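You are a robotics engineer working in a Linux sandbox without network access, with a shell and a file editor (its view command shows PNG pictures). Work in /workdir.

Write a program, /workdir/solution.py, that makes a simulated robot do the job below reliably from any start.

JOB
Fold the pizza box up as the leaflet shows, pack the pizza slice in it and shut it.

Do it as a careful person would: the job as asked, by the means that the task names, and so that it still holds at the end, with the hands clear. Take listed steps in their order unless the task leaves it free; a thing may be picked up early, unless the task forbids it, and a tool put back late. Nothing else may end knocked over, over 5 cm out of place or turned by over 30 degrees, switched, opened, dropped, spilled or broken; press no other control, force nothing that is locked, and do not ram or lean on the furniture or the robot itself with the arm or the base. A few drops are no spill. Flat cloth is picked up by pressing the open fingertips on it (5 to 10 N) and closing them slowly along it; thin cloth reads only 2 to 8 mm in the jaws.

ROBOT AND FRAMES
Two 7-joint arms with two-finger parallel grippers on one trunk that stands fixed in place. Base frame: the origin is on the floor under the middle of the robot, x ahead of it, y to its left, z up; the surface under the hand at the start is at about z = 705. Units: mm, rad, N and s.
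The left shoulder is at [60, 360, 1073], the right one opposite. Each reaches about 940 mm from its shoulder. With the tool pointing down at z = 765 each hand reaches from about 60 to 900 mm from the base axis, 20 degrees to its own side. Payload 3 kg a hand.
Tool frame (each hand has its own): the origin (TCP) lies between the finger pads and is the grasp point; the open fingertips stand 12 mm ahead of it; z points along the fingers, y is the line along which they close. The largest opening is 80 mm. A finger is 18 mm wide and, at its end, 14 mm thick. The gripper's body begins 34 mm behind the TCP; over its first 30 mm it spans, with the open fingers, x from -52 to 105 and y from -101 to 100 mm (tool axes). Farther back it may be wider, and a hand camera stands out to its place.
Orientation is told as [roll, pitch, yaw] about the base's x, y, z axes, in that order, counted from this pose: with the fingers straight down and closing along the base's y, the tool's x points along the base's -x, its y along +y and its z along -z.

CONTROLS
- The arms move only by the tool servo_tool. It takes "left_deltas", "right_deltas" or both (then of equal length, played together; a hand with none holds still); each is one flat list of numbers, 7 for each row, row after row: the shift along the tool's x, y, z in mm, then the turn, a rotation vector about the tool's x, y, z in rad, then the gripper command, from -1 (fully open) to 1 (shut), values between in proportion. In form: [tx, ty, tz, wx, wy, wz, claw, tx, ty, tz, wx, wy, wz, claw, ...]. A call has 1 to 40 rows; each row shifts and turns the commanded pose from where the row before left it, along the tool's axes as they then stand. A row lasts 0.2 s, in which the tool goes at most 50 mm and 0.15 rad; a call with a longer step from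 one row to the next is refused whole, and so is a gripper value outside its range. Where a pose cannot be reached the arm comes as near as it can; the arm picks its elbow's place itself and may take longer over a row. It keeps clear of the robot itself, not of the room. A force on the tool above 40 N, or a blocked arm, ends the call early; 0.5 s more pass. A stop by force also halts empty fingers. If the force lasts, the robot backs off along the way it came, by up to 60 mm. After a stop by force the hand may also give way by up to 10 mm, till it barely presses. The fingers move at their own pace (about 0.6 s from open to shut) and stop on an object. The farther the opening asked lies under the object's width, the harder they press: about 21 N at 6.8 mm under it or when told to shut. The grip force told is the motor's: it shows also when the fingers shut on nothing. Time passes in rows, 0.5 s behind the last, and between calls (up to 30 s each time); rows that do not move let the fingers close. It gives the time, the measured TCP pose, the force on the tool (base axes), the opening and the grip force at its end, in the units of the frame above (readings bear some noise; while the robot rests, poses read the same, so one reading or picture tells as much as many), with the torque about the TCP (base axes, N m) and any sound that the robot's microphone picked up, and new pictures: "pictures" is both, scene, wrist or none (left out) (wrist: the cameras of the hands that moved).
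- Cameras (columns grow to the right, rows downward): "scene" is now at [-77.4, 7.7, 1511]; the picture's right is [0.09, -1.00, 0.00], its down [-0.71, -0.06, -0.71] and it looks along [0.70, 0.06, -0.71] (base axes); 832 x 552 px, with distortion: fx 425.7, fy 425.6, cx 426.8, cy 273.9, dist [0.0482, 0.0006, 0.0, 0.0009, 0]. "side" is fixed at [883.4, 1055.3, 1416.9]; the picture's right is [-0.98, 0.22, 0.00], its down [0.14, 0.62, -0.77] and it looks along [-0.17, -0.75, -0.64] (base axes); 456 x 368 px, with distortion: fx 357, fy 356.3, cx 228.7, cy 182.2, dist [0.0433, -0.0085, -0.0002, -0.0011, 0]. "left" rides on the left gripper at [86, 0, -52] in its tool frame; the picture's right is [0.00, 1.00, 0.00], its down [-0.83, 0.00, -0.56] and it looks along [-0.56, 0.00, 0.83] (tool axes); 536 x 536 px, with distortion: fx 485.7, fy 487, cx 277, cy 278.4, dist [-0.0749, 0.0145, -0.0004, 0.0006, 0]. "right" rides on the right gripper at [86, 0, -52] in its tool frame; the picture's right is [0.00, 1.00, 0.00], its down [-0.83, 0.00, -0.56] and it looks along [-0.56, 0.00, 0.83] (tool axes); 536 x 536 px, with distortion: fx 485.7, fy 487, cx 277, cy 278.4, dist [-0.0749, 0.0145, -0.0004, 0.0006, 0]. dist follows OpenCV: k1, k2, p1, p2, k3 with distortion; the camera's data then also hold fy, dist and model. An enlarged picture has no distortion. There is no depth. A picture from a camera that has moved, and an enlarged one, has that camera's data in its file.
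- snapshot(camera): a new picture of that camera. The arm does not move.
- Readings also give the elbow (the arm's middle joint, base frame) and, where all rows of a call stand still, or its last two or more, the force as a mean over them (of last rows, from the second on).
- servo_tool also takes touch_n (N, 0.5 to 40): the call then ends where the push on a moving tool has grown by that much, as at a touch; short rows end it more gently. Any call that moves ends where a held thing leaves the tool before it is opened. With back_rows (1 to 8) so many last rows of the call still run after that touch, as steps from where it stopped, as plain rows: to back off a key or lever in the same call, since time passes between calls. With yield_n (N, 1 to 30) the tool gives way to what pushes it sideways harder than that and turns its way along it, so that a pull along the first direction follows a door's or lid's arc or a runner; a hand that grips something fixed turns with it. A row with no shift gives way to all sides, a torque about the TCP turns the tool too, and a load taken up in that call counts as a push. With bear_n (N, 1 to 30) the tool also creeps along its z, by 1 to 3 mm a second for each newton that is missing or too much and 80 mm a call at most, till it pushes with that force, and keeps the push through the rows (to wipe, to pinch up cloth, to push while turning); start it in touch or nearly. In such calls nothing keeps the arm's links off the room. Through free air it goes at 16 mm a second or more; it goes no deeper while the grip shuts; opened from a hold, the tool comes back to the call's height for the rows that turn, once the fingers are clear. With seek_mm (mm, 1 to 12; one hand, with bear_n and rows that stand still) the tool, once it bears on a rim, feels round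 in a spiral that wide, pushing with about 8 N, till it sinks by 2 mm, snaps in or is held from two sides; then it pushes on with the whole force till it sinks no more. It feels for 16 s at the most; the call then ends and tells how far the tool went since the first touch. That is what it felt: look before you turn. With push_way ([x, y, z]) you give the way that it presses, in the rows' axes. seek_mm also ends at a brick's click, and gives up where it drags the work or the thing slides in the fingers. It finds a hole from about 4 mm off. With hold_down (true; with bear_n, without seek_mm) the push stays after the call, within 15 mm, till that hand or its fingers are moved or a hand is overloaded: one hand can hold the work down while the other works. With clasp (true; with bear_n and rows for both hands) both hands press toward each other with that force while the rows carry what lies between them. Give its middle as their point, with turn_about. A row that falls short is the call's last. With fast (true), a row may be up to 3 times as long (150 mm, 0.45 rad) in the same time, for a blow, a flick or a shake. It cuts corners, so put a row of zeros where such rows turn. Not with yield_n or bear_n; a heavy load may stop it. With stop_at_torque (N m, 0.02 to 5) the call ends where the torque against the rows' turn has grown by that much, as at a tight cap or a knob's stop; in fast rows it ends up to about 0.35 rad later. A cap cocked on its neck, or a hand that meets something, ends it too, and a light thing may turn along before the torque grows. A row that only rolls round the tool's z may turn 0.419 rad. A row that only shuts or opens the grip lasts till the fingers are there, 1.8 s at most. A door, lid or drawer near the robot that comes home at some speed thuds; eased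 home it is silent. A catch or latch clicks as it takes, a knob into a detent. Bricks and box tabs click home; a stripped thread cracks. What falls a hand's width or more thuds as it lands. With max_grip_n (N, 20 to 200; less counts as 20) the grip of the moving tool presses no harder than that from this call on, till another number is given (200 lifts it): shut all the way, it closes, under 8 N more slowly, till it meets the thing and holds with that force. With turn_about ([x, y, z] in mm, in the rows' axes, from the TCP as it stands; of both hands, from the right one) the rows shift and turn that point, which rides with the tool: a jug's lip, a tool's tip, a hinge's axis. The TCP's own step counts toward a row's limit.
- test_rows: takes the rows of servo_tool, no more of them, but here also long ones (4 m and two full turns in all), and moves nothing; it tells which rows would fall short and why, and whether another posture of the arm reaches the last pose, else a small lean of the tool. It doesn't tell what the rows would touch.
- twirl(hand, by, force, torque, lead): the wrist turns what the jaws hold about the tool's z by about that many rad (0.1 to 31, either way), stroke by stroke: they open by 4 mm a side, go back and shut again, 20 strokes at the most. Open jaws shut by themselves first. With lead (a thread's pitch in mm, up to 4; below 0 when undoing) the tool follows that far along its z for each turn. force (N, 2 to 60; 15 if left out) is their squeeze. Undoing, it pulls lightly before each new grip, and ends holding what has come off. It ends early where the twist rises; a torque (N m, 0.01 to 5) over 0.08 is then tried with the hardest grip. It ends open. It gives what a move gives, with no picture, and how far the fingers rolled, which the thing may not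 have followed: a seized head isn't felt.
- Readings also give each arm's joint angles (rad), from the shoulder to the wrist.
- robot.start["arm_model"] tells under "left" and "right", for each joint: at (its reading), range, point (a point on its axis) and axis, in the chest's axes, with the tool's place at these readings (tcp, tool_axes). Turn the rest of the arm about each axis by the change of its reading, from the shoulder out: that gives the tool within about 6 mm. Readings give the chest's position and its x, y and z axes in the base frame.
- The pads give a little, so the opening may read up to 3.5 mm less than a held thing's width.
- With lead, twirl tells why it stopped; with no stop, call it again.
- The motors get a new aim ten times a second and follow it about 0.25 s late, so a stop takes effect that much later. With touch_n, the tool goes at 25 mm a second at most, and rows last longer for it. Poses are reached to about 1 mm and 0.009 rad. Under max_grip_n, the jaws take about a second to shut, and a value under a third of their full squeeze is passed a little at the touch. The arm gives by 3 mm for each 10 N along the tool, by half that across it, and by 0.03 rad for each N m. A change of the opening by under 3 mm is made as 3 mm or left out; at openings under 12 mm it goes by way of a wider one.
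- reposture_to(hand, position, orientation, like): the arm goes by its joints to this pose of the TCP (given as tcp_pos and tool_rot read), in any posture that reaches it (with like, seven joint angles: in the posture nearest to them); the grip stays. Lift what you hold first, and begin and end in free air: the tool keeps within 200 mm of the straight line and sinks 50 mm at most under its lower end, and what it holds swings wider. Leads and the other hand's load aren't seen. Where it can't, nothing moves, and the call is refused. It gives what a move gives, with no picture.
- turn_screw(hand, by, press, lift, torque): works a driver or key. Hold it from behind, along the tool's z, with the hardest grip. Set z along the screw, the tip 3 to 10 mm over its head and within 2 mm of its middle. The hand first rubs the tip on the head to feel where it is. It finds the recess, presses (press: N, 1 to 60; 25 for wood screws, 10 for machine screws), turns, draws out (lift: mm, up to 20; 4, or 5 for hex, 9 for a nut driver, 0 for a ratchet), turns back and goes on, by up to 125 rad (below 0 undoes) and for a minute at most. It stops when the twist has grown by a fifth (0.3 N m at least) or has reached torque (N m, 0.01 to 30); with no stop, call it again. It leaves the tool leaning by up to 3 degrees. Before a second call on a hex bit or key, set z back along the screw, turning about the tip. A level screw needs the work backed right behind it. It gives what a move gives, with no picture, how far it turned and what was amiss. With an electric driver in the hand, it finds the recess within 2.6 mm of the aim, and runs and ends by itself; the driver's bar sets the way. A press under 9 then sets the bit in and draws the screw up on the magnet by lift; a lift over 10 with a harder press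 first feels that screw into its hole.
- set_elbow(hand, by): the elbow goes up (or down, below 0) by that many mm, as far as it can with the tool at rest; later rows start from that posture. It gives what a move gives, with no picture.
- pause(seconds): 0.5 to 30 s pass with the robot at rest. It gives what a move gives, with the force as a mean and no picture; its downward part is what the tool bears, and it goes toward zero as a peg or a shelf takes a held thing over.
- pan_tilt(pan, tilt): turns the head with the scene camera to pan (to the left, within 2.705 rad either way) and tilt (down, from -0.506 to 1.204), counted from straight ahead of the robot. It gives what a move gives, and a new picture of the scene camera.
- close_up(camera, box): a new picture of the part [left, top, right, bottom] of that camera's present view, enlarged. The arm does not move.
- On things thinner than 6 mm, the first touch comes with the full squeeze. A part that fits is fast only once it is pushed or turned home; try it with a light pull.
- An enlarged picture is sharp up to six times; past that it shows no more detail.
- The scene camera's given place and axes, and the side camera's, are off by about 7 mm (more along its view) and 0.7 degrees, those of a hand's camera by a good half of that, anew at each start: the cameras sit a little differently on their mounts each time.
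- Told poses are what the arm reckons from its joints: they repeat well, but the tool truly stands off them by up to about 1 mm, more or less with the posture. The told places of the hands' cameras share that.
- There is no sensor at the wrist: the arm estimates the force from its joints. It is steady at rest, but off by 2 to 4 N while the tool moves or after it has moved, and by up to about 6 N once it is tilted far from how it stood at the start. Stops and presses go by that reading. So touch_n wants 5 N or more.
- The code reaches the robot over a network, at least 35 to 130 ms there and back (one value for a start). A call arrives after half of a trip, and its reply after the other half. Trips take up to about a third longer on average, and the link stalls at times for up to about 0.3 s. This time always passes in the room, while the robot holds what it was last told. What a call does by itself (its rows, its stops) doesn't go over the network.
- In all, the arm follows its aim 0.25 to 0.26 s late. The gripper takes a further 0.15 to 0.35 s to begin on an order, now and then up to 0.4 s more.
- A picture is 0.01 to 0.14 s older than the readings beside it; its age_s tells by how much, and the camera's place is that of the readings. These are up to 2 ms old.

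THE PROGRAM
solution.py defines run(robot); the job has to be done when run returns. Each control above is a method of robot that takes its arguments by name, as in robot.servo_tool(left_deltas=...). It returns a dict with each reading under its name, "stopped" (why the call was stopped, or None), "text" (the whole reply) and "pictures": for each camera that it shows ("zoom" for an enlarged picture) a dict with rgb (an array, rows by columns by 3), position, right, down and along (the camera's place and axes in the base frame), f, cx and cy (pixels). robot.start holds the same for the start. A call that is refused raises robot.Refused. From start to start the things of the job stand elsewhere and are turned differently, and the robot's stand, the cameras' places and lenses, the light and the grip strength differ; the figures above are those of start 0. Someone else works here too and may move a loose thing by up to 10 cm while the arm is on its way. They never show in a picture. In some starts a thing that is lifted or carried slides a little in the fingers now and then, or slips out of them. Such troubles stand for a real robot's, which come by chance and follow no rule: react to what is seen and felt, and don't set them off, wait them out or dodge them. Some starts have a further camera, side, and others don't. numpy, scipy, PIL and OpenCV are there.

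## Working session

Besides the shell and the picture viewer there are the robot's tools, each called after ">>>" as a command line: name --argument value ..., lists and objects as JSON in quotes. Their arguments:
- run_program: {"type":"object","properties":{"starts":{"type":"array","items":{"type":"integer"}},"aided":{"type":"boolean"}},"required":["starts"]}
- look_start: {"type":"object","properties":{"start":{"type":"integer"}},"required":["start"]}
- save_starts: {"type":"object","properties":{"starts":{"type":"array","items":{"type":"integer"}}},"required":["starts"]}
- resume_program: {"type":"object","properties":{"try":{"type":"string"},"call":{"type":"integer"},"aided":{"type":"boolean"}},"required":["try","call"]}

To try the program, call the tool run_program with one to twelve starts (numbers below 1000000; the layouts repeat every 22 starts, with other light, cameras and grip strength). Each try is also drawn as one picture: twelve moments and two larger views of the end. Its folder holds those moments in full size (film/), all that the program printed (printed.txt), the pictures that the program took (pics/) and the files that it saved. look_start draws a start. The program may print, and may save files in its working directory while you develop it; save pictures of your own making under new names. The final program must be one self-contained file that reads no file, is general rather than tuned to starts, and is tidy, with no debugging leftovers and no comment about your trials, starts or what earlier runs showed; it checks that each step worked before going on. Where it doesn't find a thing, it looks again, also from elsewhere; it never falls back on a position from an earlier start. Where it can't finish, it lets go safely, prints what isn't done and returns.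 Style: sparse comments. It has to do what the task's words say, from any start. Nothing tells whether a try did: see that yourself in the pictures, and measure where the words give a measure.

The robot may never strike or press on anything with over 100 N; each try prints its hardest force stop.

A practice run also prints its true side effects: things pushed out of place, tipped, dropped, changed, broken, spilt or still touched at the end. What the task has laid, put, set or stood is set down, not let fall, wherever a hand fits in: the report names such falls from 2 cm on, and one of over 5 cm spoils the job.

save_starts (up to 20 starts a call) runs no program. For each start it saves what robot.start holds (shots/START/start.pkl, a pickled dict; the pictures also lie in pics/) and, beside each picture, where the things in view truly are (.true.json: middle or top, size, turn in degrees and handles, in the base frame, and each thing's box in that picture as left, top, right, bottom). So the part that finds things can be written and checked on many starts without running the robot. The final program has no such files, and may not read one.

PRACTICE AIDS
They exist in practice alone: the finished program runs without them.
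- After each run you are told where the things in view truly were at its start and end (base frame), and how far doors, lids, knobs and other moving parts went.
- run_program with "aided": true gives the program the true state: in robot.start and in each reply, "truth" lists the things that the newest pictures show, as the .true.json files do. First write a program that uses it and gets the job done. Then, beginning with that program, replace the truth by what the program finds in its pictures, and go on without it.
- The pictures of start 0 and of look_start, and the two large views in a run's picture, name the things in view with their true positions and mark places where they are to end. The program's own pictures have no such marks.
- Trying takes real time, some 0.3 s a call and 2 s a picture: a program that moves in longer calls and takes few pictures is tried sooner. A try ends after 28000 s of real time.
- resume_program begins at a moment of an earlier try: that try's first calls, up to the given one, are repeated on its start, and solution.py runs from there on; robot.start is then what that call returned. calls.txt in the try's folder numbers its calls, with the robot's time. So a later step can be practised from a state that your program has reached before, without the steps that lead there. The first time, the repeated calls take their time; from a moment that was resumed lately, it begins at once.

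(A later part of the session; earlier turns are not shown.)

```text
start 222: the program ran to its end; ended at 511 s after 216 calls; force stops 0; side effects: slice box lid is still touched; picture: runs/083_start222/film.png
truly, at the start (base frame, mm): pizza box middle [626.0, 179.0, 706.0], turned 21.0 degrees; pizza slice middle [673.0, -182.0, 726.0], turned -92.0 degrees; pizza box inside top [625.0, 180.0, 708.0], turned 21.0 degrees; pizza box back wall middle [589.0, 276.0, 706.0], turned to -0.0 degrees (shut 90.0, open 0.0); pizza box right back ear middle [689.0, 310.0, 706.0], turned to 0.0 degrees (shut 90.0, open 0.0); pizza box lid middle [554.0, 368.0, 706.0], turned to 0.0 degrees (shut 90.0, open 0.0); pizza box right lid wing middle [641.0, 405.0, 706.0], turned to 0.0 degrees (shut 90.0, open 0.0); pizza box left back ear middle [491.0, 235.0, 706.0], turned to 0.0 degrees (shut 90.0, open 0.0); pizza box right side middle [725.0, 217.0, 706.0], turned to -0.0 degrees (shut 90.0, open 0.0); pizza plate middle [677.0, -182.0, 714.0], turned -92.0 degrees; pizza box left lid wing middle [465.0, 338.0, 706.0], turned to 0.0 degrees (shut 90.0, open 0.0); pizza box left side middle [526.0, 141.0, 706.0], turned to -0.0 degrees (shut 90.0, open 0.0); pizza box lid flap middle [521.0, 456.0, 706.0], turned to 0.0 degrees (shut 90.0, open 0.0); pizza box front wall middle [663.0, 82.0, 706.0], turned to -0.0 degrees (shut 90.0, open 0.0); pizza box right front ear middle [760.0, 123.0, 706.0], turned to -0.0 degrees (shut 90.0, open 0.0); pizza box wall top middle [674.0, 51.0, 706.0], turned to -0.0 degrees (shut 90.0, open 0.0)
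truly, at the end (base frame, mm): pizza box middle [584.0, 81.0, 707.0], turned 5.0 degrees; pizza slice middle [673.0, -182.0, 726.0], turned -92.0 degrees; pizza box inside top [583.0, 82.0, 708.0], turned 5.0 degrees; pizza box back wall middle [575.0, 184.0, 706.0], turned to -0.1 degrees (shut 90.0, open 0.0); pizza box lid middle [567.0, 282.0, 706.0], turned to 0.1 degrees (shut 90.0, open 0.0); pizza box right back ear middle [625.0, 156.0, 736.0], turned to 87.5 degrees (shut 90.0, open 0.0); pizza box left back ear middle [531.0, 149.0, 736.0], turned to 87.4 degrees (shut 90.0, open 0.0); pizza box right lid wing middle [661.0, 293.0, 707.0], turned to 0.1 degrees (shut 90.0, open 0.0); pizza box left lid wing middle [473.0, 278.0, 707.0], turned to 0.1 degrees (shut 90.0, open 0.0); pizza box lid flap middle [560.0, 376.0, 707.0], turned to 0.0 degrees (shut 90.0, open 0.0); pizza box right side middle [660.0, 87.0, 736.0], turned to 89.3 degrees (shut 90.0, open 0.0); pizza box left side middle [507.0, 74.0, 736.0], turned to 89.5 degrees (shut 90.0, open 0.0); pizza box inner wall middle [589.0, 14.0, 736.0], turned to 88.9 degrees (shut 90.0, open 0.0); pizza box front wall middle [590.0, 7.0, 736.0], turned to 89.5 degrees (shut 90.0, open 0.0); pizza box wall top middle [589.0, 10.0, 766.0], turned to 90.4 degrees (shut 90.0, open 0.0); pizza box right front ear middle [637.0, 14.0, 736.0], turned to 89.6 degrees (shut 90.0, open 0.0)
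truly, parts that move: pizza box back wall turns from 90 (shut) to 0 (open) degrees: -0 at the start, -3.5 to 1.4 on the way, -0.1 at the end; pizza box right back ear turns from 90 (shut) to 0 (open) degrees: 0 at the start, -27.8 to 148 on the way, 87.5 at the end; pizza box lid turns from 90 (shut) to 0 (open) degrees: 0 at the start, 0 to 2.5 on the way, 0.1 at the end; pizza box right lid wing turns from 90 (shut) to 0 (open) degrees: 0 at the start, 0 to 0.1 on the way, 0.1 at the end; pizza box left back ear turns from 90 (shut) to 0 (open) degrees: 0 at the start, -29.3 to 147.9 on the way, 87.4 at the end; pizza box right side turns from 90 (shut) to 0 (open) degrees: -0 at the start, -0 to 148.4 on the way, 89.3 at the end; pizza box left lid wing turns from 90 (shut) to 0 (open) degrees: 0 at the start, 0 to 0.1 on the way, 0.1 at the end; pizza box left side turns from 90 (shut) to 0 (open) degrees: -0 at the start, -0 to 148.8 on the way, 89.5 at the end
[0] edge 435 plate [ 677. -179.] [677.0, -182.0, 714.0] [1] cal 1.2,1.0,0.8 at [554. 178.   2.] W(0.9,0.4,0.7) [2] near=34/36 (0.5,1.3,1.0 q1.0)  (0.9,1.0,0.7 q0.9) [3] far=34/37 (0.5,0.7,0.6 q1.0)  (0.7,0.7,0.7 q0.9) [4] [5] [6] [7] [8]  (-0.6,0.7,1.0 q1.0) top=34/32 (-1.2,-0.1,0.7 q1.0)  (-0.9,0.1,0.6 q0.9) [9] [10]  (1.0,0.3,0.8 q1.0) W(1.3,0.3,0.8)  (1.0,0.5,0.7 q1.0)  (3.3,1.8,0.7 q1.0) W(3.0,1.8,0.7) The box is folded, packed and shut.

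start 13: the program ran to its end; ended at 518 s after 210 calls; force stops 0; side effects: slice box lid is still touched; picture: runs/083_start13/film.png
truly, at the start (base frame, mm): pizza box middle [589.0, 66.0, 706.0], turned 26.0 degrees; pizza slice middle [584.0, -278.0, 726.0], turned -76.0 degrees; pizza box inside top [588.0, 67.0, 708.0], turned 26.0 degrees; pizza plate middle [588.0, -276.0, 714.0], turned -76.0 degrees; pizza box right back ear middle [640.0, 202.0, 706.0], turned to 0.0 degrees (shut 90.0, open 0.0); pizza box right side middle [684.0, 113.0, 706.0], turned to -0.0 degrees (shut 90.0, open 0.0); pizza box back wall middle [543.0, 159.0, 706.0], turned to -0.0 degrees (shut 90.0, open 0.0); pizza box right lid wing middle [583.0, 292.0, 706.0], turned to 0.0 degrees (shut 90.0, open 0.0); pizza box right front ear middle [728.0, 23.0, 706.0], turned to -0.0 degrees (shut 90.0, open 0.0); pizza box left front ear middle [538.0, -71.0, 706.0], turned to -0.0 degrees (shut 90.0, open 0.0); pizza box lid middle [500.0, 247.0, 706.0], turned to 0.0 degrees (shut 90.0, open 0.0); pizza box front wall middle [635.0, -27.0, 706.0], turned to -0.0 degrees (shut 90.0, open 0.0); pizza box left back ear middle [450.0, 109.0, 706.0], turned to 0.0 degrees (shut 90.0, open 0.0); pizza box left side middle [494.0, 19.0, 706.0], turned to -0.0 degrees (shut 90.0, open 0.0); pizza box wall top middle [649.0, -57.0, 706.0], turned to -0.0 degrees (shut 90.0, open 0.0); pizza box inner wall middle [663.0, -86.0, 706.0], turned to -0.0 degrees (shut 90.0, open 0.0)
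truly, at the end (base frame, mm): pizza box middle [561.0, 77.0, 707.0], turned 5.0 degrees; pizza slice middle [584.0, -278.0, 726.0], turned -76.0 degrees; pizza box inside top [561.0, 79.0, 708.0], turned 5.0 degrees; pizza box back wall middle [552.0, 181.0, 706.0], turned to -0.0 degrees (shut 90.0, open 0.0); pizza box lid middle [544.0, 279.0, 706.0], turned to 0.0 degrees (shut 90.0, open 0.0); pizza box left back ear middle [508.0, 145.0, 736.0], turned to 87.5 degrees (shut 90.0, open 0.0); pizza box right lid wing middle [638.0, 290.0, 707.0], turned to 0.1 degrees (shut 90.0, open 0.0); pizza box left lid wing middle [450.0, 274.0, 707.0], turned to 0.1 degrees (shut 90.0, open 0.0); pizza box lid flap middle [536.0, 372.0, 707.0], turned to 0.0 degrees (shut 90.0, open 0.0); pizza box right side middle [638.0, 84.0, 736.0], turned to 89.2 degrees (shut 90.0, open 0.0); pizza box left side middle [484.0, 71.0, 736.0], turned to 89.2 degrees (shut 90.0, open 0.0); pizza box inner wall middle [567.0, 10.0, 737.0], turned to 93.5 degrees (shut 90.0, open 0.0); pizza box front wall middle [567.0, 3.0, 736.0], turned to 89.5 degrees (shut 90.0, open 0.0); pizza box wall top middle [567.0, 6.0, 766.0], turned to 85.7 degrees (shut 90.0, open 0.0); pizza box left front ear middle [520.0, 3.0, 736.0], turned to 89.6 degrees (shut 90.0, open 0.0); pizza box leaflet middle [951.0, 343.0, 838.0], turned -89.0 degrees
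truly, parts that move: pizza box right back ear turns from 90 (shut) to 0 (open) degrees: 0 at the start, -27.8 to 147.2 on the way, 87.1 at the end; pizza box right side turns from 90 (shut) to 0 (open) degrees: -0 at the start, -0 to 148.4 on the way, 89.2 at the end; pizza box back wall turns from 90 (shut) to 0 (open) degrees: -0 at the start, -3.2 to 0.7 on the way, -0 at the end; pizza box right lid wing turns from 90 (shut) to 0 (open) degrees: 0 at the start, 0 to 0.1 on the way, 0.1 at the end; pizza box right front ear turns from 90 (shut) to 0 (open) degrees: -0 at the start, -27.8 to 144.6 on the way, 89.6 at the end; pizza box left front ear turns from 90 (shut) to 0 (open) degrees: -0 at the start, -28.1 to 144.8 on the way, 89.6 at the end; pizza box lid turns from 90 (shut) to 0 (open) degrees: 0 at the start, 0 to 2.3 on the way, 0 at the end; pizza box front wall turns from 90 (shut) to 0 (open) degrees: -0 at the start, -2.5 to 90.5 on the way, 89.5 at the end
[0] edge 379 plate [ 586. -284.] [588.0, -276.0, 714.0] [1] cal -0.0,0.6,0.1 at [534. 178.   0.] W(-0.6,0.7,0.0) [2] near=34/34 (-1.3,1.3,0.3 q1.0)  (-1.2,0.9,-0.2 q1.0) [3] far=34/35 (0.0,0.9,-0.5 q0.9)  (-1.3,0.9,-0.1 q0.9) [4] [5] [6] [7] [8]  (-1.2,-1.0,0.2 q1.0) top=34/36 (-1.5,-1.0,0.1 q1.0)  (-1.4,-1.8,-0.2 q0.9) [9] [10]  (-0.3,1.0,-0.1 q1.0) W(-0.4,1.1,-0.1)  (-0.1,1.0,0.1 q1.0)  (-0.0,3.0,0.1 q1.0) W(-0.5,2.6,-0.1) The box is folded, packed and shut.

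start 168: the program ran to its end; ended at 502 s after 215 calls; force stops 0; side effects: slice box lid is still touched; picture: runs/083_start168/film.png
truly, at the start (base frame, mm): pizza box middle [577.0, 104.0, 706.0], turned 28.0 degrees; pizza slice middle [599.0, -220.0, 726.0], turned -93.0 degrees; pizza box inside top [577.0, 105.0, 708.0], turned 28.0 degrees; pizza box back wall middle [529.0, 196.0, 706.0], turned to -0.0 degrees (shut 90.0, open 0.0); pizza box right back ear middle [625.0, 242.0, 706.0], turned to 0.0 degrees (shut 90.0, open 0.0); pizza box lid middle [484.0, 283.0, 706.0], turned to 0.0 degrees (shut 90.0, open 0.0); pizza box left back ear middle [437.0, 143.0, 706.0], turned to 0.0 degrees (shut 90.0, open 0.0); pizza box right lid wing middle [565.0, 330.0, 706.0], turned to 0.0 degrees (shut 90.0, open 0.0); pizza box right side middle [672.0, 153.0, 706.0], turned to -0.0 degrees (shut 90.0, open 0.0); pizza box left lid wing middle [399.0, 242.0, 706.0], turned to 0.0 degrees (shut 90.0, open 0.0); pizza plate middle [604.0, -220.0, 714.0], turned -93.0 degrees; pizza box left side middle [483.0, 55.0, 706.0], turned to -0.0 degrees (shut 90.0, open 0.0); pizza box lid flap middle [440.0, 366.0, 706.0], turned to -0.0 degrees (shut 90.0, open 0.0); pizza box front wall middle [626.0, 12.0, 706.0], turned to -0.0 degrees (shut 90.0, open 0.0); pizza box right front ear middle [718.0, 64.0, 706.0], turned to -0.0 degrees (shut 90.0, open 0.0); pizza box left front ear middle [530.0, -34.0, 706.0], turned to -0.0 degrees (shut 90.0, open 0.0)
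truly, at the end (base frame, mm): pizza box middle [565.0, 82.0, 707.0], turned 5.0 degrees; pizza slice middle [599.0, -220.0, 726.0], turned -93.0 degrees; pizza box inside top [565.0, 83.0, 708.0], turned 5.0 degrees; pizza box back wall middle [556.0, 185.0, 706.0], turned to -0.0 degrees (shut 90.0, open 0.0); pizza box lid middle [548.0, 283.0, 706.0], turned to 0.0 degrees (shut 90.0, open 0.0); pizza box right back ear middle [606.0, 158.0, 736.0], turned to 87.0 degrees (shut 90.0, open 0.0); pizza box left back ear middle [512.0, 149.0, 736.0], turned to 87.3 degrees (shut 90.0, open 0.0); pizza box right lid wing middle [641.0, 295.0, 707.0], turned to 0.1 degrees (shut 90.0, open 0.0); pizza box left lid wing middle [454.0, 278.0, 707.0], turned to 0.1 degrees (shut 90.0, open 0.0); pizza box lid flap middle [540.0, 377.0, 707.0], turned to 0.0 degrees (shut 90.0, open 0.0); pizza box right side middle [642.0, 88.0, 736.0], turned to 89.3 degrees (shut 90.0, open 0.0); pizza box left side middle [489.0, 75.0, 736.0], turned to 89.3 degrees (shut 90.0, open 0.0); pizza box inner wall middle [571.0, 15.0, 736.0], turned to 89.4 degrees (shut 90.0, open 0.0); pizza box front wall middle [572.0, 8.0, 736.0], turned to 89.5 degrees (shut 90.0, open 0.0); pizza box wall top middle [571.0, 11.0, 766.0], turned to 89.9 degrees (shut 90.0, open 0.0); pizza box right front ear middle [619.0, 15.0, 736.0], turned to 89.6 degrees (shut 90.0, open 0.0)
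truly, parts that move: pizza box back wall turns from 90 (shut) to 0 (open) degrees: -0 at the start, -1.5 to 1 on the way, -0 at the end; pizza box right back ear turns from 90 (shut) to 0 (open) degrees: 0 at the start, -27.7 to 147.1 on the way, 87 at the end; pizza box lid turns from 90 (shut) to 0 (open) degrees: 0 at the start, 0 to 1.1 on the way, 0 at the end; pizza box left back ear turns from 90 (shut) to 0 (open) degrees: 0 at the start, -25.3 to 147.6 on the way, 87.3 at the end; pizza box right lid wing turns from 90 (shut) to 0 (open) degrees: 0 at the start, 0 to 0.1 on the way, 0.1 at the end; pizza box right side turns from 90 (shut) to 0 (open) degrees: -0 at the start, -0 to 148 on the way, 89.3 at the end; pizza box left lid wing turns from 90 (shut) to 0 (open) degrees: 0 at the start, 0 to 0.1 on the way, 0.1 at the end; pizza box left side turns from 90 (shut) to 0 (open) degrees: -0 at the start, -0 to 147.1 on the way, 89.3 at the end
[0] edge 382 plate [ 605. -221.] [604.0, -220.0, 714.0] [1] cal 0.3,0.8,-0.1 at [517. 184.   2.] W(0.7,0.9,-0.1) [2] near=34/36 (-0.5,1.4,0.3 q1.0)  (0.2,1.0,-0.2 q1.0) [3] far=34/35 (0.9,0.9,-0.5 q1.0)  (0.2,0.7,-0.2 q0.9) [4] [5] [6] [7] [8]  (-1.0,0.9,0.2 q1.0) top=34/32 (-1.2,-0.1,-0.0 q1.0)  (-0.8,-0.5,-0.2 q0.9) [9] [10]  (0.1,0.9,-0.1 q1.0) W(0.3,1.0,-0.1)  (0.7,0.4,-0.1 q1.0)  (0.3,2.7,-0.0 q1.0) W(0.5,1.8,-0.0) The box is folded, packed and shut.

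start 219: the program ran to its end; ended at 515 s after 217 calls; force stops 0; side effects: slice box lid is still touched; picture: runs/083_start219/film.png
truly, at the start (base frame, mm): pizza box middle [705.0, 131.0, 706.0], turned 3.0 degrees; pizza slice middle [718.0, -177.0, 726.0], turned -95.0 degrees; pizza box inside top [705.0, 133.0, 708.0], turned 3.0 degrees; pizza box left back ear middle [593.0, 226.0, 706.0], turned to 0.0 degrees (shut 90.0, open 0.0); pizza box left side middle [599.0, 126.0, 706.0], turned to -0.0 degrees (shut 90.0, open 0.0); pizza box left lid wing middle [599.0, 332.0, 706.0], turned to 0.0 degrees (shut 90.0, open 0.0); pizza box back wall middle [699.0, 235.0, 706.0], turned to -0.0 degrees (shut 90.0, open 0.0); pizza box lid middle [694.0, 333.0, 706.0], turned to 0.0 degrees (shut 90.0, open 0.0); pizza box left front ear middle [604.0, 26.0, 706.0], turned to -0.0 degrees (shut 90.0, open 0.0); pizza box front wall middle [711.0, 28.0, 706.0], turned to -0.0 degrees (shut 90.0, open 0.0); pizza box right back ear middle [805.0, 237.0, 706.0], turned to 0.0 degrees (shut 90.0, open 0.0); pizza box lid flap middle [688.0, 427.0, 706.0], turned to 0.0 degrees (shut 90.0, open 0.0); pizza box right lid wing middle [787.0, 342.0, 706.0], turned to 0.0 degrees (shut 90.0, open 0.0); pizza box right side middle [811.0, 137.0, 706.0], turned to -0.0 degrees (shut 90.0, open 0.0); pizza box wall top middle [712.0, -5.0, 706.0], turned to -0.0 degrees (shut 90.0, open 0.0); pizza box inner wall middle [714.0, -37.0, 706.0], turned to -0.0 degrees (shut 90.0, open 0.0)
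truly, at the end (base frame, mm): pizza box middle [613.0, 71.0, 707.0], turned 5.0 degrees; pizza slice middle [718.0, -177.0, 726.0], turned -95.0 degrees; pizza box inside top [613.0, 73.0, 708.0], turned 5.0 degrees; pizza box back wall middle [604.0, 175.0, 707.0], turned to -0.7 degrees (shut 90.0, open 0.0); pizza box lid middle [596.0, 273.0, 706.0], turned to 0.6 degrees (shut 90.0, open 0.0); pizza box left back ear middle [560.0, 139.0, 736.0], turned to 87.8 degrees (shut 90.0, open 0.0); pizza box right lid wing middle [690.0, 284.0, 707.0], turned to 0.1 degrees (shut 90.0, open 0.0); pizza box left lid wing middle [502.0, 269.0, 707.0], turned to 0.1 degrees (shut 90.0, open 0.0); pizza box lid flap middle [589.0, 366.0, 707.0], turned to 0.0 degrees (shut 90.0, open 0.0); pizza box left side middle [537.0, 65.0, 736.0], turned to 90.4 degrees (shut 90.0, open 0.0); pizza box inner wall middle [618.0, 4.0, 736.0], turned to 88.5 degrees (shut 90.0, open 0.0); pizza box wall top middle [619.0, 0.0, 765.0], turned to 90.8 degrees (shut 90.0, open 0.0); puzzle upright middle [711.0, 42.0, 458.0], turned 0.0 degrees; puzzle board middle [786.0, 205.0, 394.0], turned 0.0 degrees; pizza plate middle [722.0, -178.0, 714.0], turned -95.0 degrees; treat bottle middle [724.0, -58.0, 428.0], turned 0.0 degrees
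truly, parts that move: pizza box left back ear turns from 90 (shut) to 0 (open) degrees: 0 at the start, -27.8 to 148.6 on the way, 87.8 at the end; pizza box left side turns from 90 (shut) to 0 (open) degrees: -0 at the start, -0.6 to 148.3 on the way, 90.4 at the end; pizza box left lid wing turns from 90 (shut) to 0 (open) degrees: 0 at the start, 0 to 0.1 on the way, 0.1 at the end; pizza box back wall turns from 90 (shut) to 0 (open) degrees: -0 at the start, -3 to 1.1 on the way, -0.7 at the end; pizza box lid turns from 90 (shut) to 0 (open) degrees: 0 at the start, 0 to 2.1 on the way, 0.6 at the end; pizza box left front ear turns from 90 (shut) to 0 (open) degrees: -0 at the start, -27.8 to 144.3 on the way, 89.6 at the end; pizza box front wall turns from 90 (shut) to 0 (open) degrees: -0 at the start, -3.9 to 90.5 on the way, 89.5 at the end; pizza box right back ear turns from 90 (shut) to 0 (open) degrees: 0 at the start, -27.8 to 146.9 on the way, 86.8 at the end
[0] edge 479 plate [ 721. -178.] [722.0, -178.0, 714.0] [1] cal -0.6,0.4,-0.4 at [584. 162.  -1.] W(-1.7,0.7,-0.5) [2] near=34/36 (-1.4,0.9,-0.6 q1.0)  (-1.4,1.2,-0.8 q1.0) [3] far=34/35 (-1.7,0.4,-0.7 q0.9)  (-1.8,0.6,-0.6 q0.9) [4] [5] [6] [7] [8]  (-1.6,-1.7,-0.5 q1.0) top=34/32 (-1.8,-1.6,-0.5 q1.0)  (-1.2,-3.2,-0.7 q0.9) [9] [10]  (-1.3,0.9,-0.4 q1.0) W(-1.1,0.7,-0.4)  (-1.3,0.1,-0.6 q1.0)  (-2.5,3.1,-0.5 q1.0) W(-3.0,2.2,-0.6) The box is folded, packed and shut.

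start 230: the program ran to its end; ended at 490 s after 204 calls; force stops 0; side effects: slice box lid is still touched; picture: runs/083_start230/film.png
truly, at the start (base frame, mm): pizza box middle [609.0, 229.0, 706.0], turned 5.0 degrees; pizza slice middle [569.0, -84.0, 726.0], turned -86.0 degrees; pizza box inside top [609.0, 230.0, 708.0], turned 5.0 degrees; pizza box left back ear middle [494.0, 318.0, 706.0], turned to 0.0 degrees (shut 90.0, open 0.0); pizza box left lid wing middle [496.0, 424.0, 706.0], turned to 0.0 degrees (shut 90.0, open 0.0); pizza box back wall middle [599.0, 332.0, 706.0], turned to -0.0 degrees (shut 90.0, open 0.0); pizza box left side middle [503.0, 219.0, 706.0], turned to -0.0 degrees (shut 90.0, open 0.0); pizza plate middle [573.0, -84.0, 714.0], turned -86.0 degrees; pizza box lid middle [590.0, 430.0, 706.0], turned to 0.0 degrees (shut 90.0, open 0.0); coffee mill crank middle [740.0, -437.0, 903.0], turned to 0.0 degrees (shut 0.0, open 360.0); coffee mill middle [740.0, -370.0, 788.0], turned -90.0 degrees; coffee mill drawer middle [718.0, -370.0, 737.0], slid to 0.0 (shut 0.0, open 75.0); pizza box lid flap middle [581.0, 523.0, 706.0], turned to 0.0 degrees (shut 90.0, open 0.0); pizza box left front ear middle [513.0, 119.0, 706.0], turned to -0.0 degrees (shut 90.0, open 0.0); pizza box inner wall middle [625.0, 60.0, 706.0], turned to -0.0 degrees (shut 90.0, open 0.0); pizza box right back ear middle [705.0, 338.0, 706.0], turned to 0.0 degrees (shut 90.0, open 0.0)
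truly, at the end (base frame, mm): pizza box middle [561.0, 135.0, 707.0], turned 5.0 degrees; pizza slice middle [569.0, -84.0, 726.0], turned -86.0 degrees; pizza box inside top [561.0, 137.0, 708.0], turned 5.0 degrees; pizza box back wall middle [552.0, 239.0, 706.0], turned to -0.0 degrees (shut 90.0, open 0.0); pizza box lid middle [544.0, 337.0, 706.0], turned to 0.0 degrees (shut 90.0, open 0.0); pizza box right lid wing middle [638.0, 348.0, 707.0], turned to 0.1 degrees (shut 90.0, open 0.0); pizza box left lid wing middle [450.0, 332.0, 707.0], turned to 0.1 degrees (shut 90.0, open 0.0); pizza box lid flap middle [536.0, 430.0, 707.0], turned to 0.1 degrees (shut 90.0, open 0.0); pizza box left side middle [485.0, 129.0, 736.0], turned to 90.0 degrees (shut 90.0, open 0.0); pizza box inner wall middle [567.0, 69.0, 736.0], turned to 89.7 degrees (shut 90.0, open 0.0); pizza box front wall middle [568.0, 61.0, 736.0], turned to 89.5 degrees (shut 90.0, open 0.0); pizza box wall top middle [567.0, 65.0, 766.0], turned to 89.6 degrees (shut 90.0, open 0.0); pizza plate middle [573.0, -84.0, 714.0], turned -86.0 degrees; upright tray middle [686.0, 90.0, 392.0], turned 0.0 degrees; pizza box leaflet middle [912.0, 578.0, 838.0], turned -90.0 degrees; weight plate middle [569.0, 308.0, 288.0], turned 0.0 degrees
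truly, parts that move: pizza box left back ear turns from 90 (shut) to 0 (open) degrees: 0 at the start, -27.8 to 147.6 on the way, 87.2 at the end; pizza box left lid wing turns from 90 (shut) to 0 (open) degrees: 0 at the start, 0 to 0.1 on the way, 0.1 at the end; pizza box back wall turns from 90 (shut) to 0 (open) degrees: -0 at the start, -4.4 to 1.2 on the way, -0 at the end; pizza box left side turns from 90 (shut) to 0 (open) degrees: -0 at the start, -0 to 148.1 on the way, 90 at the end; pizza box lid turns from 90 (shut) to 0 (open) degrees: 0 at the start, 0 to 3.2 on the way, 0 at the end; coffee mill crank turns from 0 (shut) to 360 (open) degrees: 0 at the start, 0 to 0 on the way, 0 at the end; coffee mill drawer slides from 0 (shut) to 75 (open) mm: 0 at the start, 0 to 0 on the way, 0 at the end; pizza box lid flap turns from 90 (shut) to 0 (open) degrees: 0 at the start, 0 to 0.1 on the way, 0.1 at the end
[0] edge 376 plate [571. -82.] [573.0, -84.0, 714.0] [1] cal 0.4,1.1,-0.1 at [534. 239.  -8.] W(-0.5,1.5,-0.3) [2] near=34/34 (-1.1,2.2,-0.1 q1.0)  (-1.8,3.0,-0.4 q1.0) [3] far=34/35 (-0.5,2.7,-0.5 q1.0)  (-0.8,1.7,-0.2 q0.9) [4] [5] [6] [7] [8]  (-1.7,-0.2,0.0 q1.0) top=34/33 (-1.3,0.3,-0.1 q1.0)  (-0.6,0.1,-0.2 q0.9) [9] [10]  (-0.0,1.3,-0.3 q1.0) W(-0.0,1.5,-0.2)  (-1.0,0.2,-0.4 q1.0)  (-1.1,3.6,-0.2 q1.0) W(-1.4,2.6,-0.4) The box is folded, packed and shut.
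```

```bash
cd /workdir; src/mk; cp -r src src_083; cp solution.py solution_083.py; wc -l solution.py; awk 'length>120' solution.py | wc -l; python3 -m pyflakes solution.py 2>&1 | head; grep -n "OPT\|dbg\|truth\|open(" solution.py | head
```

```text
1234 solution.py
0
python3.13: No module named pyflakes
```

>>> run_program --starts '[244,245,246,247,248,249,250,251,252,253,254,255]' --aided false

```text
start 244: the program ran to its end; ended at 863 s after 386 calls; force stops 0; side effects: none; picture: runs/084_start244/film.png
truly, at the start (base frame, mm): pizza box middle [626.0, 179.0, 706.0], turned 21.0 degrees; pizza slice middle [673.0, -182.0, 726.0], turned -92.0 degrees; pizza box inside top [625.0, 180.0, 708.0], turned 21.0 degrees; pizza box left lid wing middle [465.0, 338.0, 706.0], turned to 0.0 degrees (shut 90.0, open 0.0); pizza box left back ear middle [491.0, 235.0, 706.0], turned to 0.0 degrees (shut 90.0, open 0.0); pizza box lid middle [554.0, 368.0, 706.0], turned to 0.0 degrees (shut 90.0, open 0.0); pizza box back wall middle [589.0, 276.0, 706.0], turned to -0.0 degrees (shut 90.0, open 0.0); pizza plate middle [677.0, -182.0, 714.0], turned -92.0 degrees; pizza box lid flap middle [521.0, 456.0, 706.0], turned to 0.0 degrees (shut 90.0, open 0.0); pizza box left side middle [526.0, 141.0, 706.0], turned to -0.0 degrees (shut 90.0, open 0.0); pizza box right lid wing middle [641.0, 405.0, 706.0], turned to 0.0 degrees (shut 90.0, open 0.0); pizza box right back ear middle [689.0, 310.0, 706.0], turned to 0.0 degrees (shut 90.0, open 0.0); coffee mill crank middle [790.0, -537.0, 903.0], turned to 0.0 degrees (shut 0.0, open 360.0); pizza box right side middle [725.0, 217.0, 706.0], turned to -0.0 degrees (shut 90.0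, open 0.0); pizza box left front ear middle [562.0, 48.0, 706.0], turned to -0.0 degrees (shut 90.0, open 0.0); coffee mill middle [790.0, -470.0, 788.0], turned -90.0 degrees
truly, at the end (base frame, mm): pizza box middle [585.0, 79.0, 706.0], turned 5.0 degrees; pizza box inside top [585.0, 81.0, 708.0], turned 5.0 degrees; pizza box wall top middle [591.0, 9.0, 766.0], turned to 85.9 degrees (shut 90.0, open 0.0); pizza box front wall middle [592.0, 5.0, 736.0], turned to 89.5 degrees (shut 90.0, open 0.0); pizza box inner wall middle [591.0, 12.0, 737.0], turned to 93.4 degrees (shut 90.0, open 0.0); pizza box lid flap middle [591.0, 17.0, 736.0], turned to 85.9 degrees (shut 90.0, open 0.0); pizza box back wall middle [578.0, 154.0, 736.0], turned to 88.0 degrees (shut 90.0, open 0.0); pizza plate middle [677.0, -182.0, 714.0], turned -92.0 degrees; pizza box lid middle [584.0, 86.0, 763.0], turned to 93.9 degrees (shut 90.0, open 0.0); pizza box right lid wing middle [654.0, 90.0, 741.0], turned to 95.2 degrees (shut 90.0, open 0.0); pizza box left lid wing middle [514.0, 77.0, 741.0], turned to 93.0 degrees (shut 90.0, open 0.0); pizza box right side middle [661.0, 86.0, 736.0], turned to 89.7 degrees (shut 90.0, open 0.0); pizza box left side middle [509.0, 73.0, 736.0], turned to 89.7 degrees (shut 90.0, open 0.0)
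truly, parts that move: pizza box left lid wing turns from 90 (shut) to 0 (open) degrees: 0 at the start, 0 to 158.7 on the way, 93 at the end; pizza box left back ear turns from 90 (shut) to 0 (open) degrees: 0 at the start, -27.5 to 148.2 on the way, 89.5 at the end; pizza box lid turns from 90 (shut) to 0 (open) degrees: 0 at the start, -1 to 93.9 on the way, 93.9 at the end; pizza box back wall turns from 90 (shut) to 0 (open) degrees: -0 at the start, -1.7 to 90.4 on the way, 88 at the end; pizza box lid flap turns from 90 (shut) to 0 (open) degrees: 0 at the start, 0 to 116.4 on the way, 85.9 at the end; pizza box left side turns from 90 (shut) to 0 (open) degrees: -0 at the start, -0 to 147.8 on the way, 89.7 at the end; pizza box right lid wing turns from 90 (shut) to 0 (open) degrees: 0 at the start, 0 to 160.8 on the way, 95.2 at the end; pizza box right back ear turns from 90 (shut) to 0 (open) degrees: 0 at the start, -25.2 to 147.3 on the way, 89.5 at the end
The box is folded, packed and shut.

start 245: the program ran to its end; ended at 891 s after 373 calls; force stops 0; side effects: none; picture: runs/084_start245/film.png
truly, at the start (base frame, mm): pizza box middle [635.0, 185.0, 706.0], turned -18.0 degrees; pizza slice middle [632.0, -128.0, 726.0], turned -89.0 degrees; pizza box inside top [636.0, 186.0, 708.0], turned -18.0 degrees; pizza plate middle [637.0, -128.0, 714.0], turned -89.0 degrees; pizza box left back ear middle [565.0, 312.0, 706.0], turned to 0.0 degrees (shut 90.0, open 0.0); pizza box left lid wing middle [608.0, 409.0, 706.0], turned to 0.0 degrees (shut 90.0, open 0.0); coffee mill crank middle [790.0, -487.0, 903.0], turned to 0.0 degrees (shut 0.0, open 360.0); pizza box lid middle [697.0, 377.0, 706.0], turned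 to 0.0 degrees (shut 90.0, open 0.0); pizza box back wall middle [667.0, 283.0, 706.0], turned to -0.0 degrees (shut 90.0, open 0.0); pizza box left side middle [534.0, 217.0, 706.0], turned to -0.0 degrees (shut 90.0, open 0.0); pizza box lid flap middle [725.0, 467.0, 706.0], turned to 0.0 degrees (shut 90.0, open 0.0); coffee mill middle [790.0, -420.0, 788.0], turned -90.0 degrees; coffee mill drawer middle [768.0, -420.0, 737.0], slid to 0.0 (shut 0.0, open 75.0); pizza box inner wall middle [584.0, 23.0, 706.0], turned to -0.0 degrees (shut 90.0, open 0.0); pizza box right lid wing middle [788.0, 352.0, 706.0], turned to 0.0 degrees (shut 90.0, open 0.0); pizza box right back ear middle [767.0, 248.0, 706.0], turned to 0.0 degrees (shut 90.0, open 0.0)
truly, at the end (base frame, mm): pizza box inside top [582.0, 96.0, 708.0], turned 4.0 degrees; pizza box wall top middle [587.0, 23.0, 765.0], turned to 91.8 degrees (shut 90.0, open 0.0); pizza box front wall middle [588.0, 20.0, 736.0], turned to 89.5 degrees (shut 90.0, open 0.0); pizza plate middle [637.0, -128.0, 714.0], turned -89.0 degrees; pizza box inner wall middle [587.0, 27.0, 736.0], turned to 87.5 degrees (shut 90.0, open 0.0); pizza box lid flap middle [587.0, 32.0, 736.0], turned to 86.1 degrees (shut 90.0, open 0.0); pizza box back wall middle [577.0, 169.0, 736.0], turned to 88.1 degrees (shut 90.0, open 0.0); pizza box left back ear middle [530.0, 161.0, 736.0], turned to 89.5 degrees (shut 90.0, open 0.0); pizza box lid middle [582.0, 101.0, 763.0], turned to 93.7 degrees (shut 90.0, open 0.0); pizza box right lid wing middle [652.0, 104.0, 741.0], turned to 94.2 degrees (shut 90.0, open 0.0); pizza box left lid wing middle [511.0, 93.0, 741.0], turned to 92.1 degrees (shut 90.0, open 0.0); pizza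 box right side middle [659.0, 100.0, 736.0], turned to 89.6 degrees (shut 90.0, open 0.0); pizza box left side middle [506.0, 89.0, 736.0], turned to 89.6 degrees (shut 90.0, open 0.0); coffee mill middle [790.0, -420.0, 788.0], turned -90.0 degrees; coffee mill drawer middle [768.0, -420.0, 737.0], slid to 0.0 (shut 0.0, open 75.0); coffee mill crank middle [790.0, -487.0, 903.0], turned to 0.0 degrees (shut 0.0, open 360.0)
truly, parts that move: pizza box left back ear turns from 90 (shut) to 0 (open) degrees: 0 at the start, -28.2 to 147.6 on the way, 89.5 at the end; pizza box left lid wing turns from 90 (shut) to 0 (open) degrees: 0 at the start, 0 to 158.5 on the way, 92.1 at the end; coffee mill crank turns from 0 (shut) to 360 (open) degrees: 0 at the start, 0 to 0 on the way, 0 at the end; pizza box lid turns from 90 (shut) to 0 (open) degrees: 0 at the start, -0.7 to 93.7 on the way, 93.7 at the end; pizza box back wall turns from 90 (shut) to 0 (open) degrees: -0 at the start, -2.3 to 90.4 on the way, 88.1 at the end; pizza box left side turns from 90 (shut) to 0 (open) degrees: -0 at the start, -0.6 to 148.5 on the way, 89.6 at the end; pizza box lid flap turns from 90 (shut) to 0 (open) degrees: 0 at the start, 0 to 114.6 on the way, 86.1 at the end; coffee mill drawer slides from 0 (shut) to 75 (open) mm: 0 at the start, 0 to 0 on the way, 0 at the end
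The box is folded, packed and shut.

start 246: the program ran to its end; ended at 943 s after 455 calls; force stops 0; side effects: none; picture: runs/084_start246/film.png
truly, at the start (base frame, mm): pizza box middle [615.0, 35.0, 706.0], turned -19.0 degrees; pizza slice middle [605.0, -288.0, 726.0], turned -69.0 degrees; pizza box inside top [615.0, 36.0, 708.0], turned -19.0 degrees; pizza box back wall middle [648.0, 133.0, 706.0], turned to -0.0 degrees (shut 90.0, open 0.0); pizza box lid middle [680.0, 226.0, 706.0], turned to 0.0 degrees (shut 90.0, open 0.0); pizza box left back ear middle [547.0, 164.0, 706.0], turned to 0.0 degrees (shut 90.0, open 0.0); pizza box left lid wing middle [592.0, 260.0, 706.0], turned to 0.0 degrees (shut 90.0, open 0.0); pizza box right back ear middle [747.0, 96.0, 706.0], turned to 0.0 degrees (shut 90.0, open 0.0); pizza box right lid wing middle [770.0, 199.0, 706.0], turned to 0.0 degrees (shut 90.0, open 0.0); pizza box left side middle [514.0, 69.0, 706.0], turned to -0.0 degrees (shut 90.0, open 0.0); pizza box lid flap middle [710.0, 315.0, 706.0], turned to 0.0 degrees (shut 90.0, open 0.0); pizza box right side middle [715.0, 1.0, 706.0], turned to -0.0 degrees (shut 90.0, open 0.0); pizza box front wall middle [581.0, -63.0, 706.0], turned to -0.0 degrees (shut 90.0, open 0.0); pizza box left front ear middle [482.0, -26.0, 706.0], turned to -0.0 degrees (shut 90.0, open 0.0); pizza box wall top middle [571.0, -95.0, 706.0], turned to -0.0 degrees (shut 90.0, open 0.0); pizza box right front ear middle [683.0, -94.0, 706.0], turned to -0.0 degrees (shut 90.0, open 0.0)
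truly, at the end (base frame, mm): pizza box middle [569.0, 78.0, 706.0], turned 6.0 degrees; pizza box inside top [569.0, 80.0, 708.0], turned 6.0 degrees; pizza box wall top middle [577.0, 7.0, 765.0], turned to 90.6 degrees (shut 90.0, open 0.0); pizza box front wall middle [577.0, 4.0, 736.0], turned to 89.5 degrees (shut 90.0, open 0.0); pizza box lid flap middle [576.0, 16.0, 739.0], turned to 87.1 degrees (shut 90.0, open 0.0); pizza box inner wall middle [577.0, 11.0, 736.0], turned to 88.7 degrees (shut 90.0, open 0.0); pizza box back wall middle [561.0, 153.0, 736.0], turned to 87.9 degrees (shut 90.0, open 0.0); pizza box lid middle [569.0, 85.0, 765.0], turned to 92.8 degrees (shut 90.0, open 0.0); pizza box right lid wing middle [639.0, 90.0, 742.0], turned to 93.9 degrees (shut 90.0, open 0.0); pizza box left lid wing middle [498.0, 74.0, 742.0], turned to 92.3 degrees (shut 90.0, open 0.0); pizza box left side middle [493.0, 70.0, 736.0], turned to 90.0 degrees (shut 90.0, open 0.0); pizza box right side middle [646.0, 86.0, 736.0], turned to 90.1 degrees (shut 90.0, open 0.0); pizza plate middle [610.0, -286.0, 714.0], turned -69.0 degrees; pizza box leaflet middle [941.0, 365.0, 838.0], turned -88.0 degrees
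truly, parts that move: pizza box back wall turns from 90 (shut) to 0 (open) degrees: -0 at the start, -3 to 90.4 on the way, 87.9 at the end; pizza box lid turns from 90 (shut) to 0 (open) degrees: 0 at the start, -0.7 to 92.8 on the way, 92.8 at the end; pizza box left back ear turns from 90 (shut) to 0 (open) degrees: 0 at the start, -27.8 to 147.1 on the way, 89.5 at the end; pizza box left lid wing turns from 90 (shut) to 0 (open) degrees: 0 at the start, 0 to 159.2 on the way, 92.3 at the end; pizza box right back ear turns from 90 (shut) to 0 (open) degrees: 0 at the start, -29 to 147.2 on the way, 89.5 at the end; pizza box right lid wing turns from 90 (shut) to 0 (open) degrees: 0 at the start, 0 to 158.5 on the way, 93.9 at the end; pizza box left side turns from 90 (shut) to 0 (open) degrees: -0 at the start, -0 to 148.3 on the way, 90 at the end; pizza box lid flap turns from 90 (shut) to 0 (open) degrees: 0 at the start, 0 to 116.3 on the way, 87.1 at the end
The box is folded, packed and shut.

start 247: the program ran to its end; ended at 875 s after 376 calls; force stops 0; side effects: none; picture: runs/084_start247/film.png
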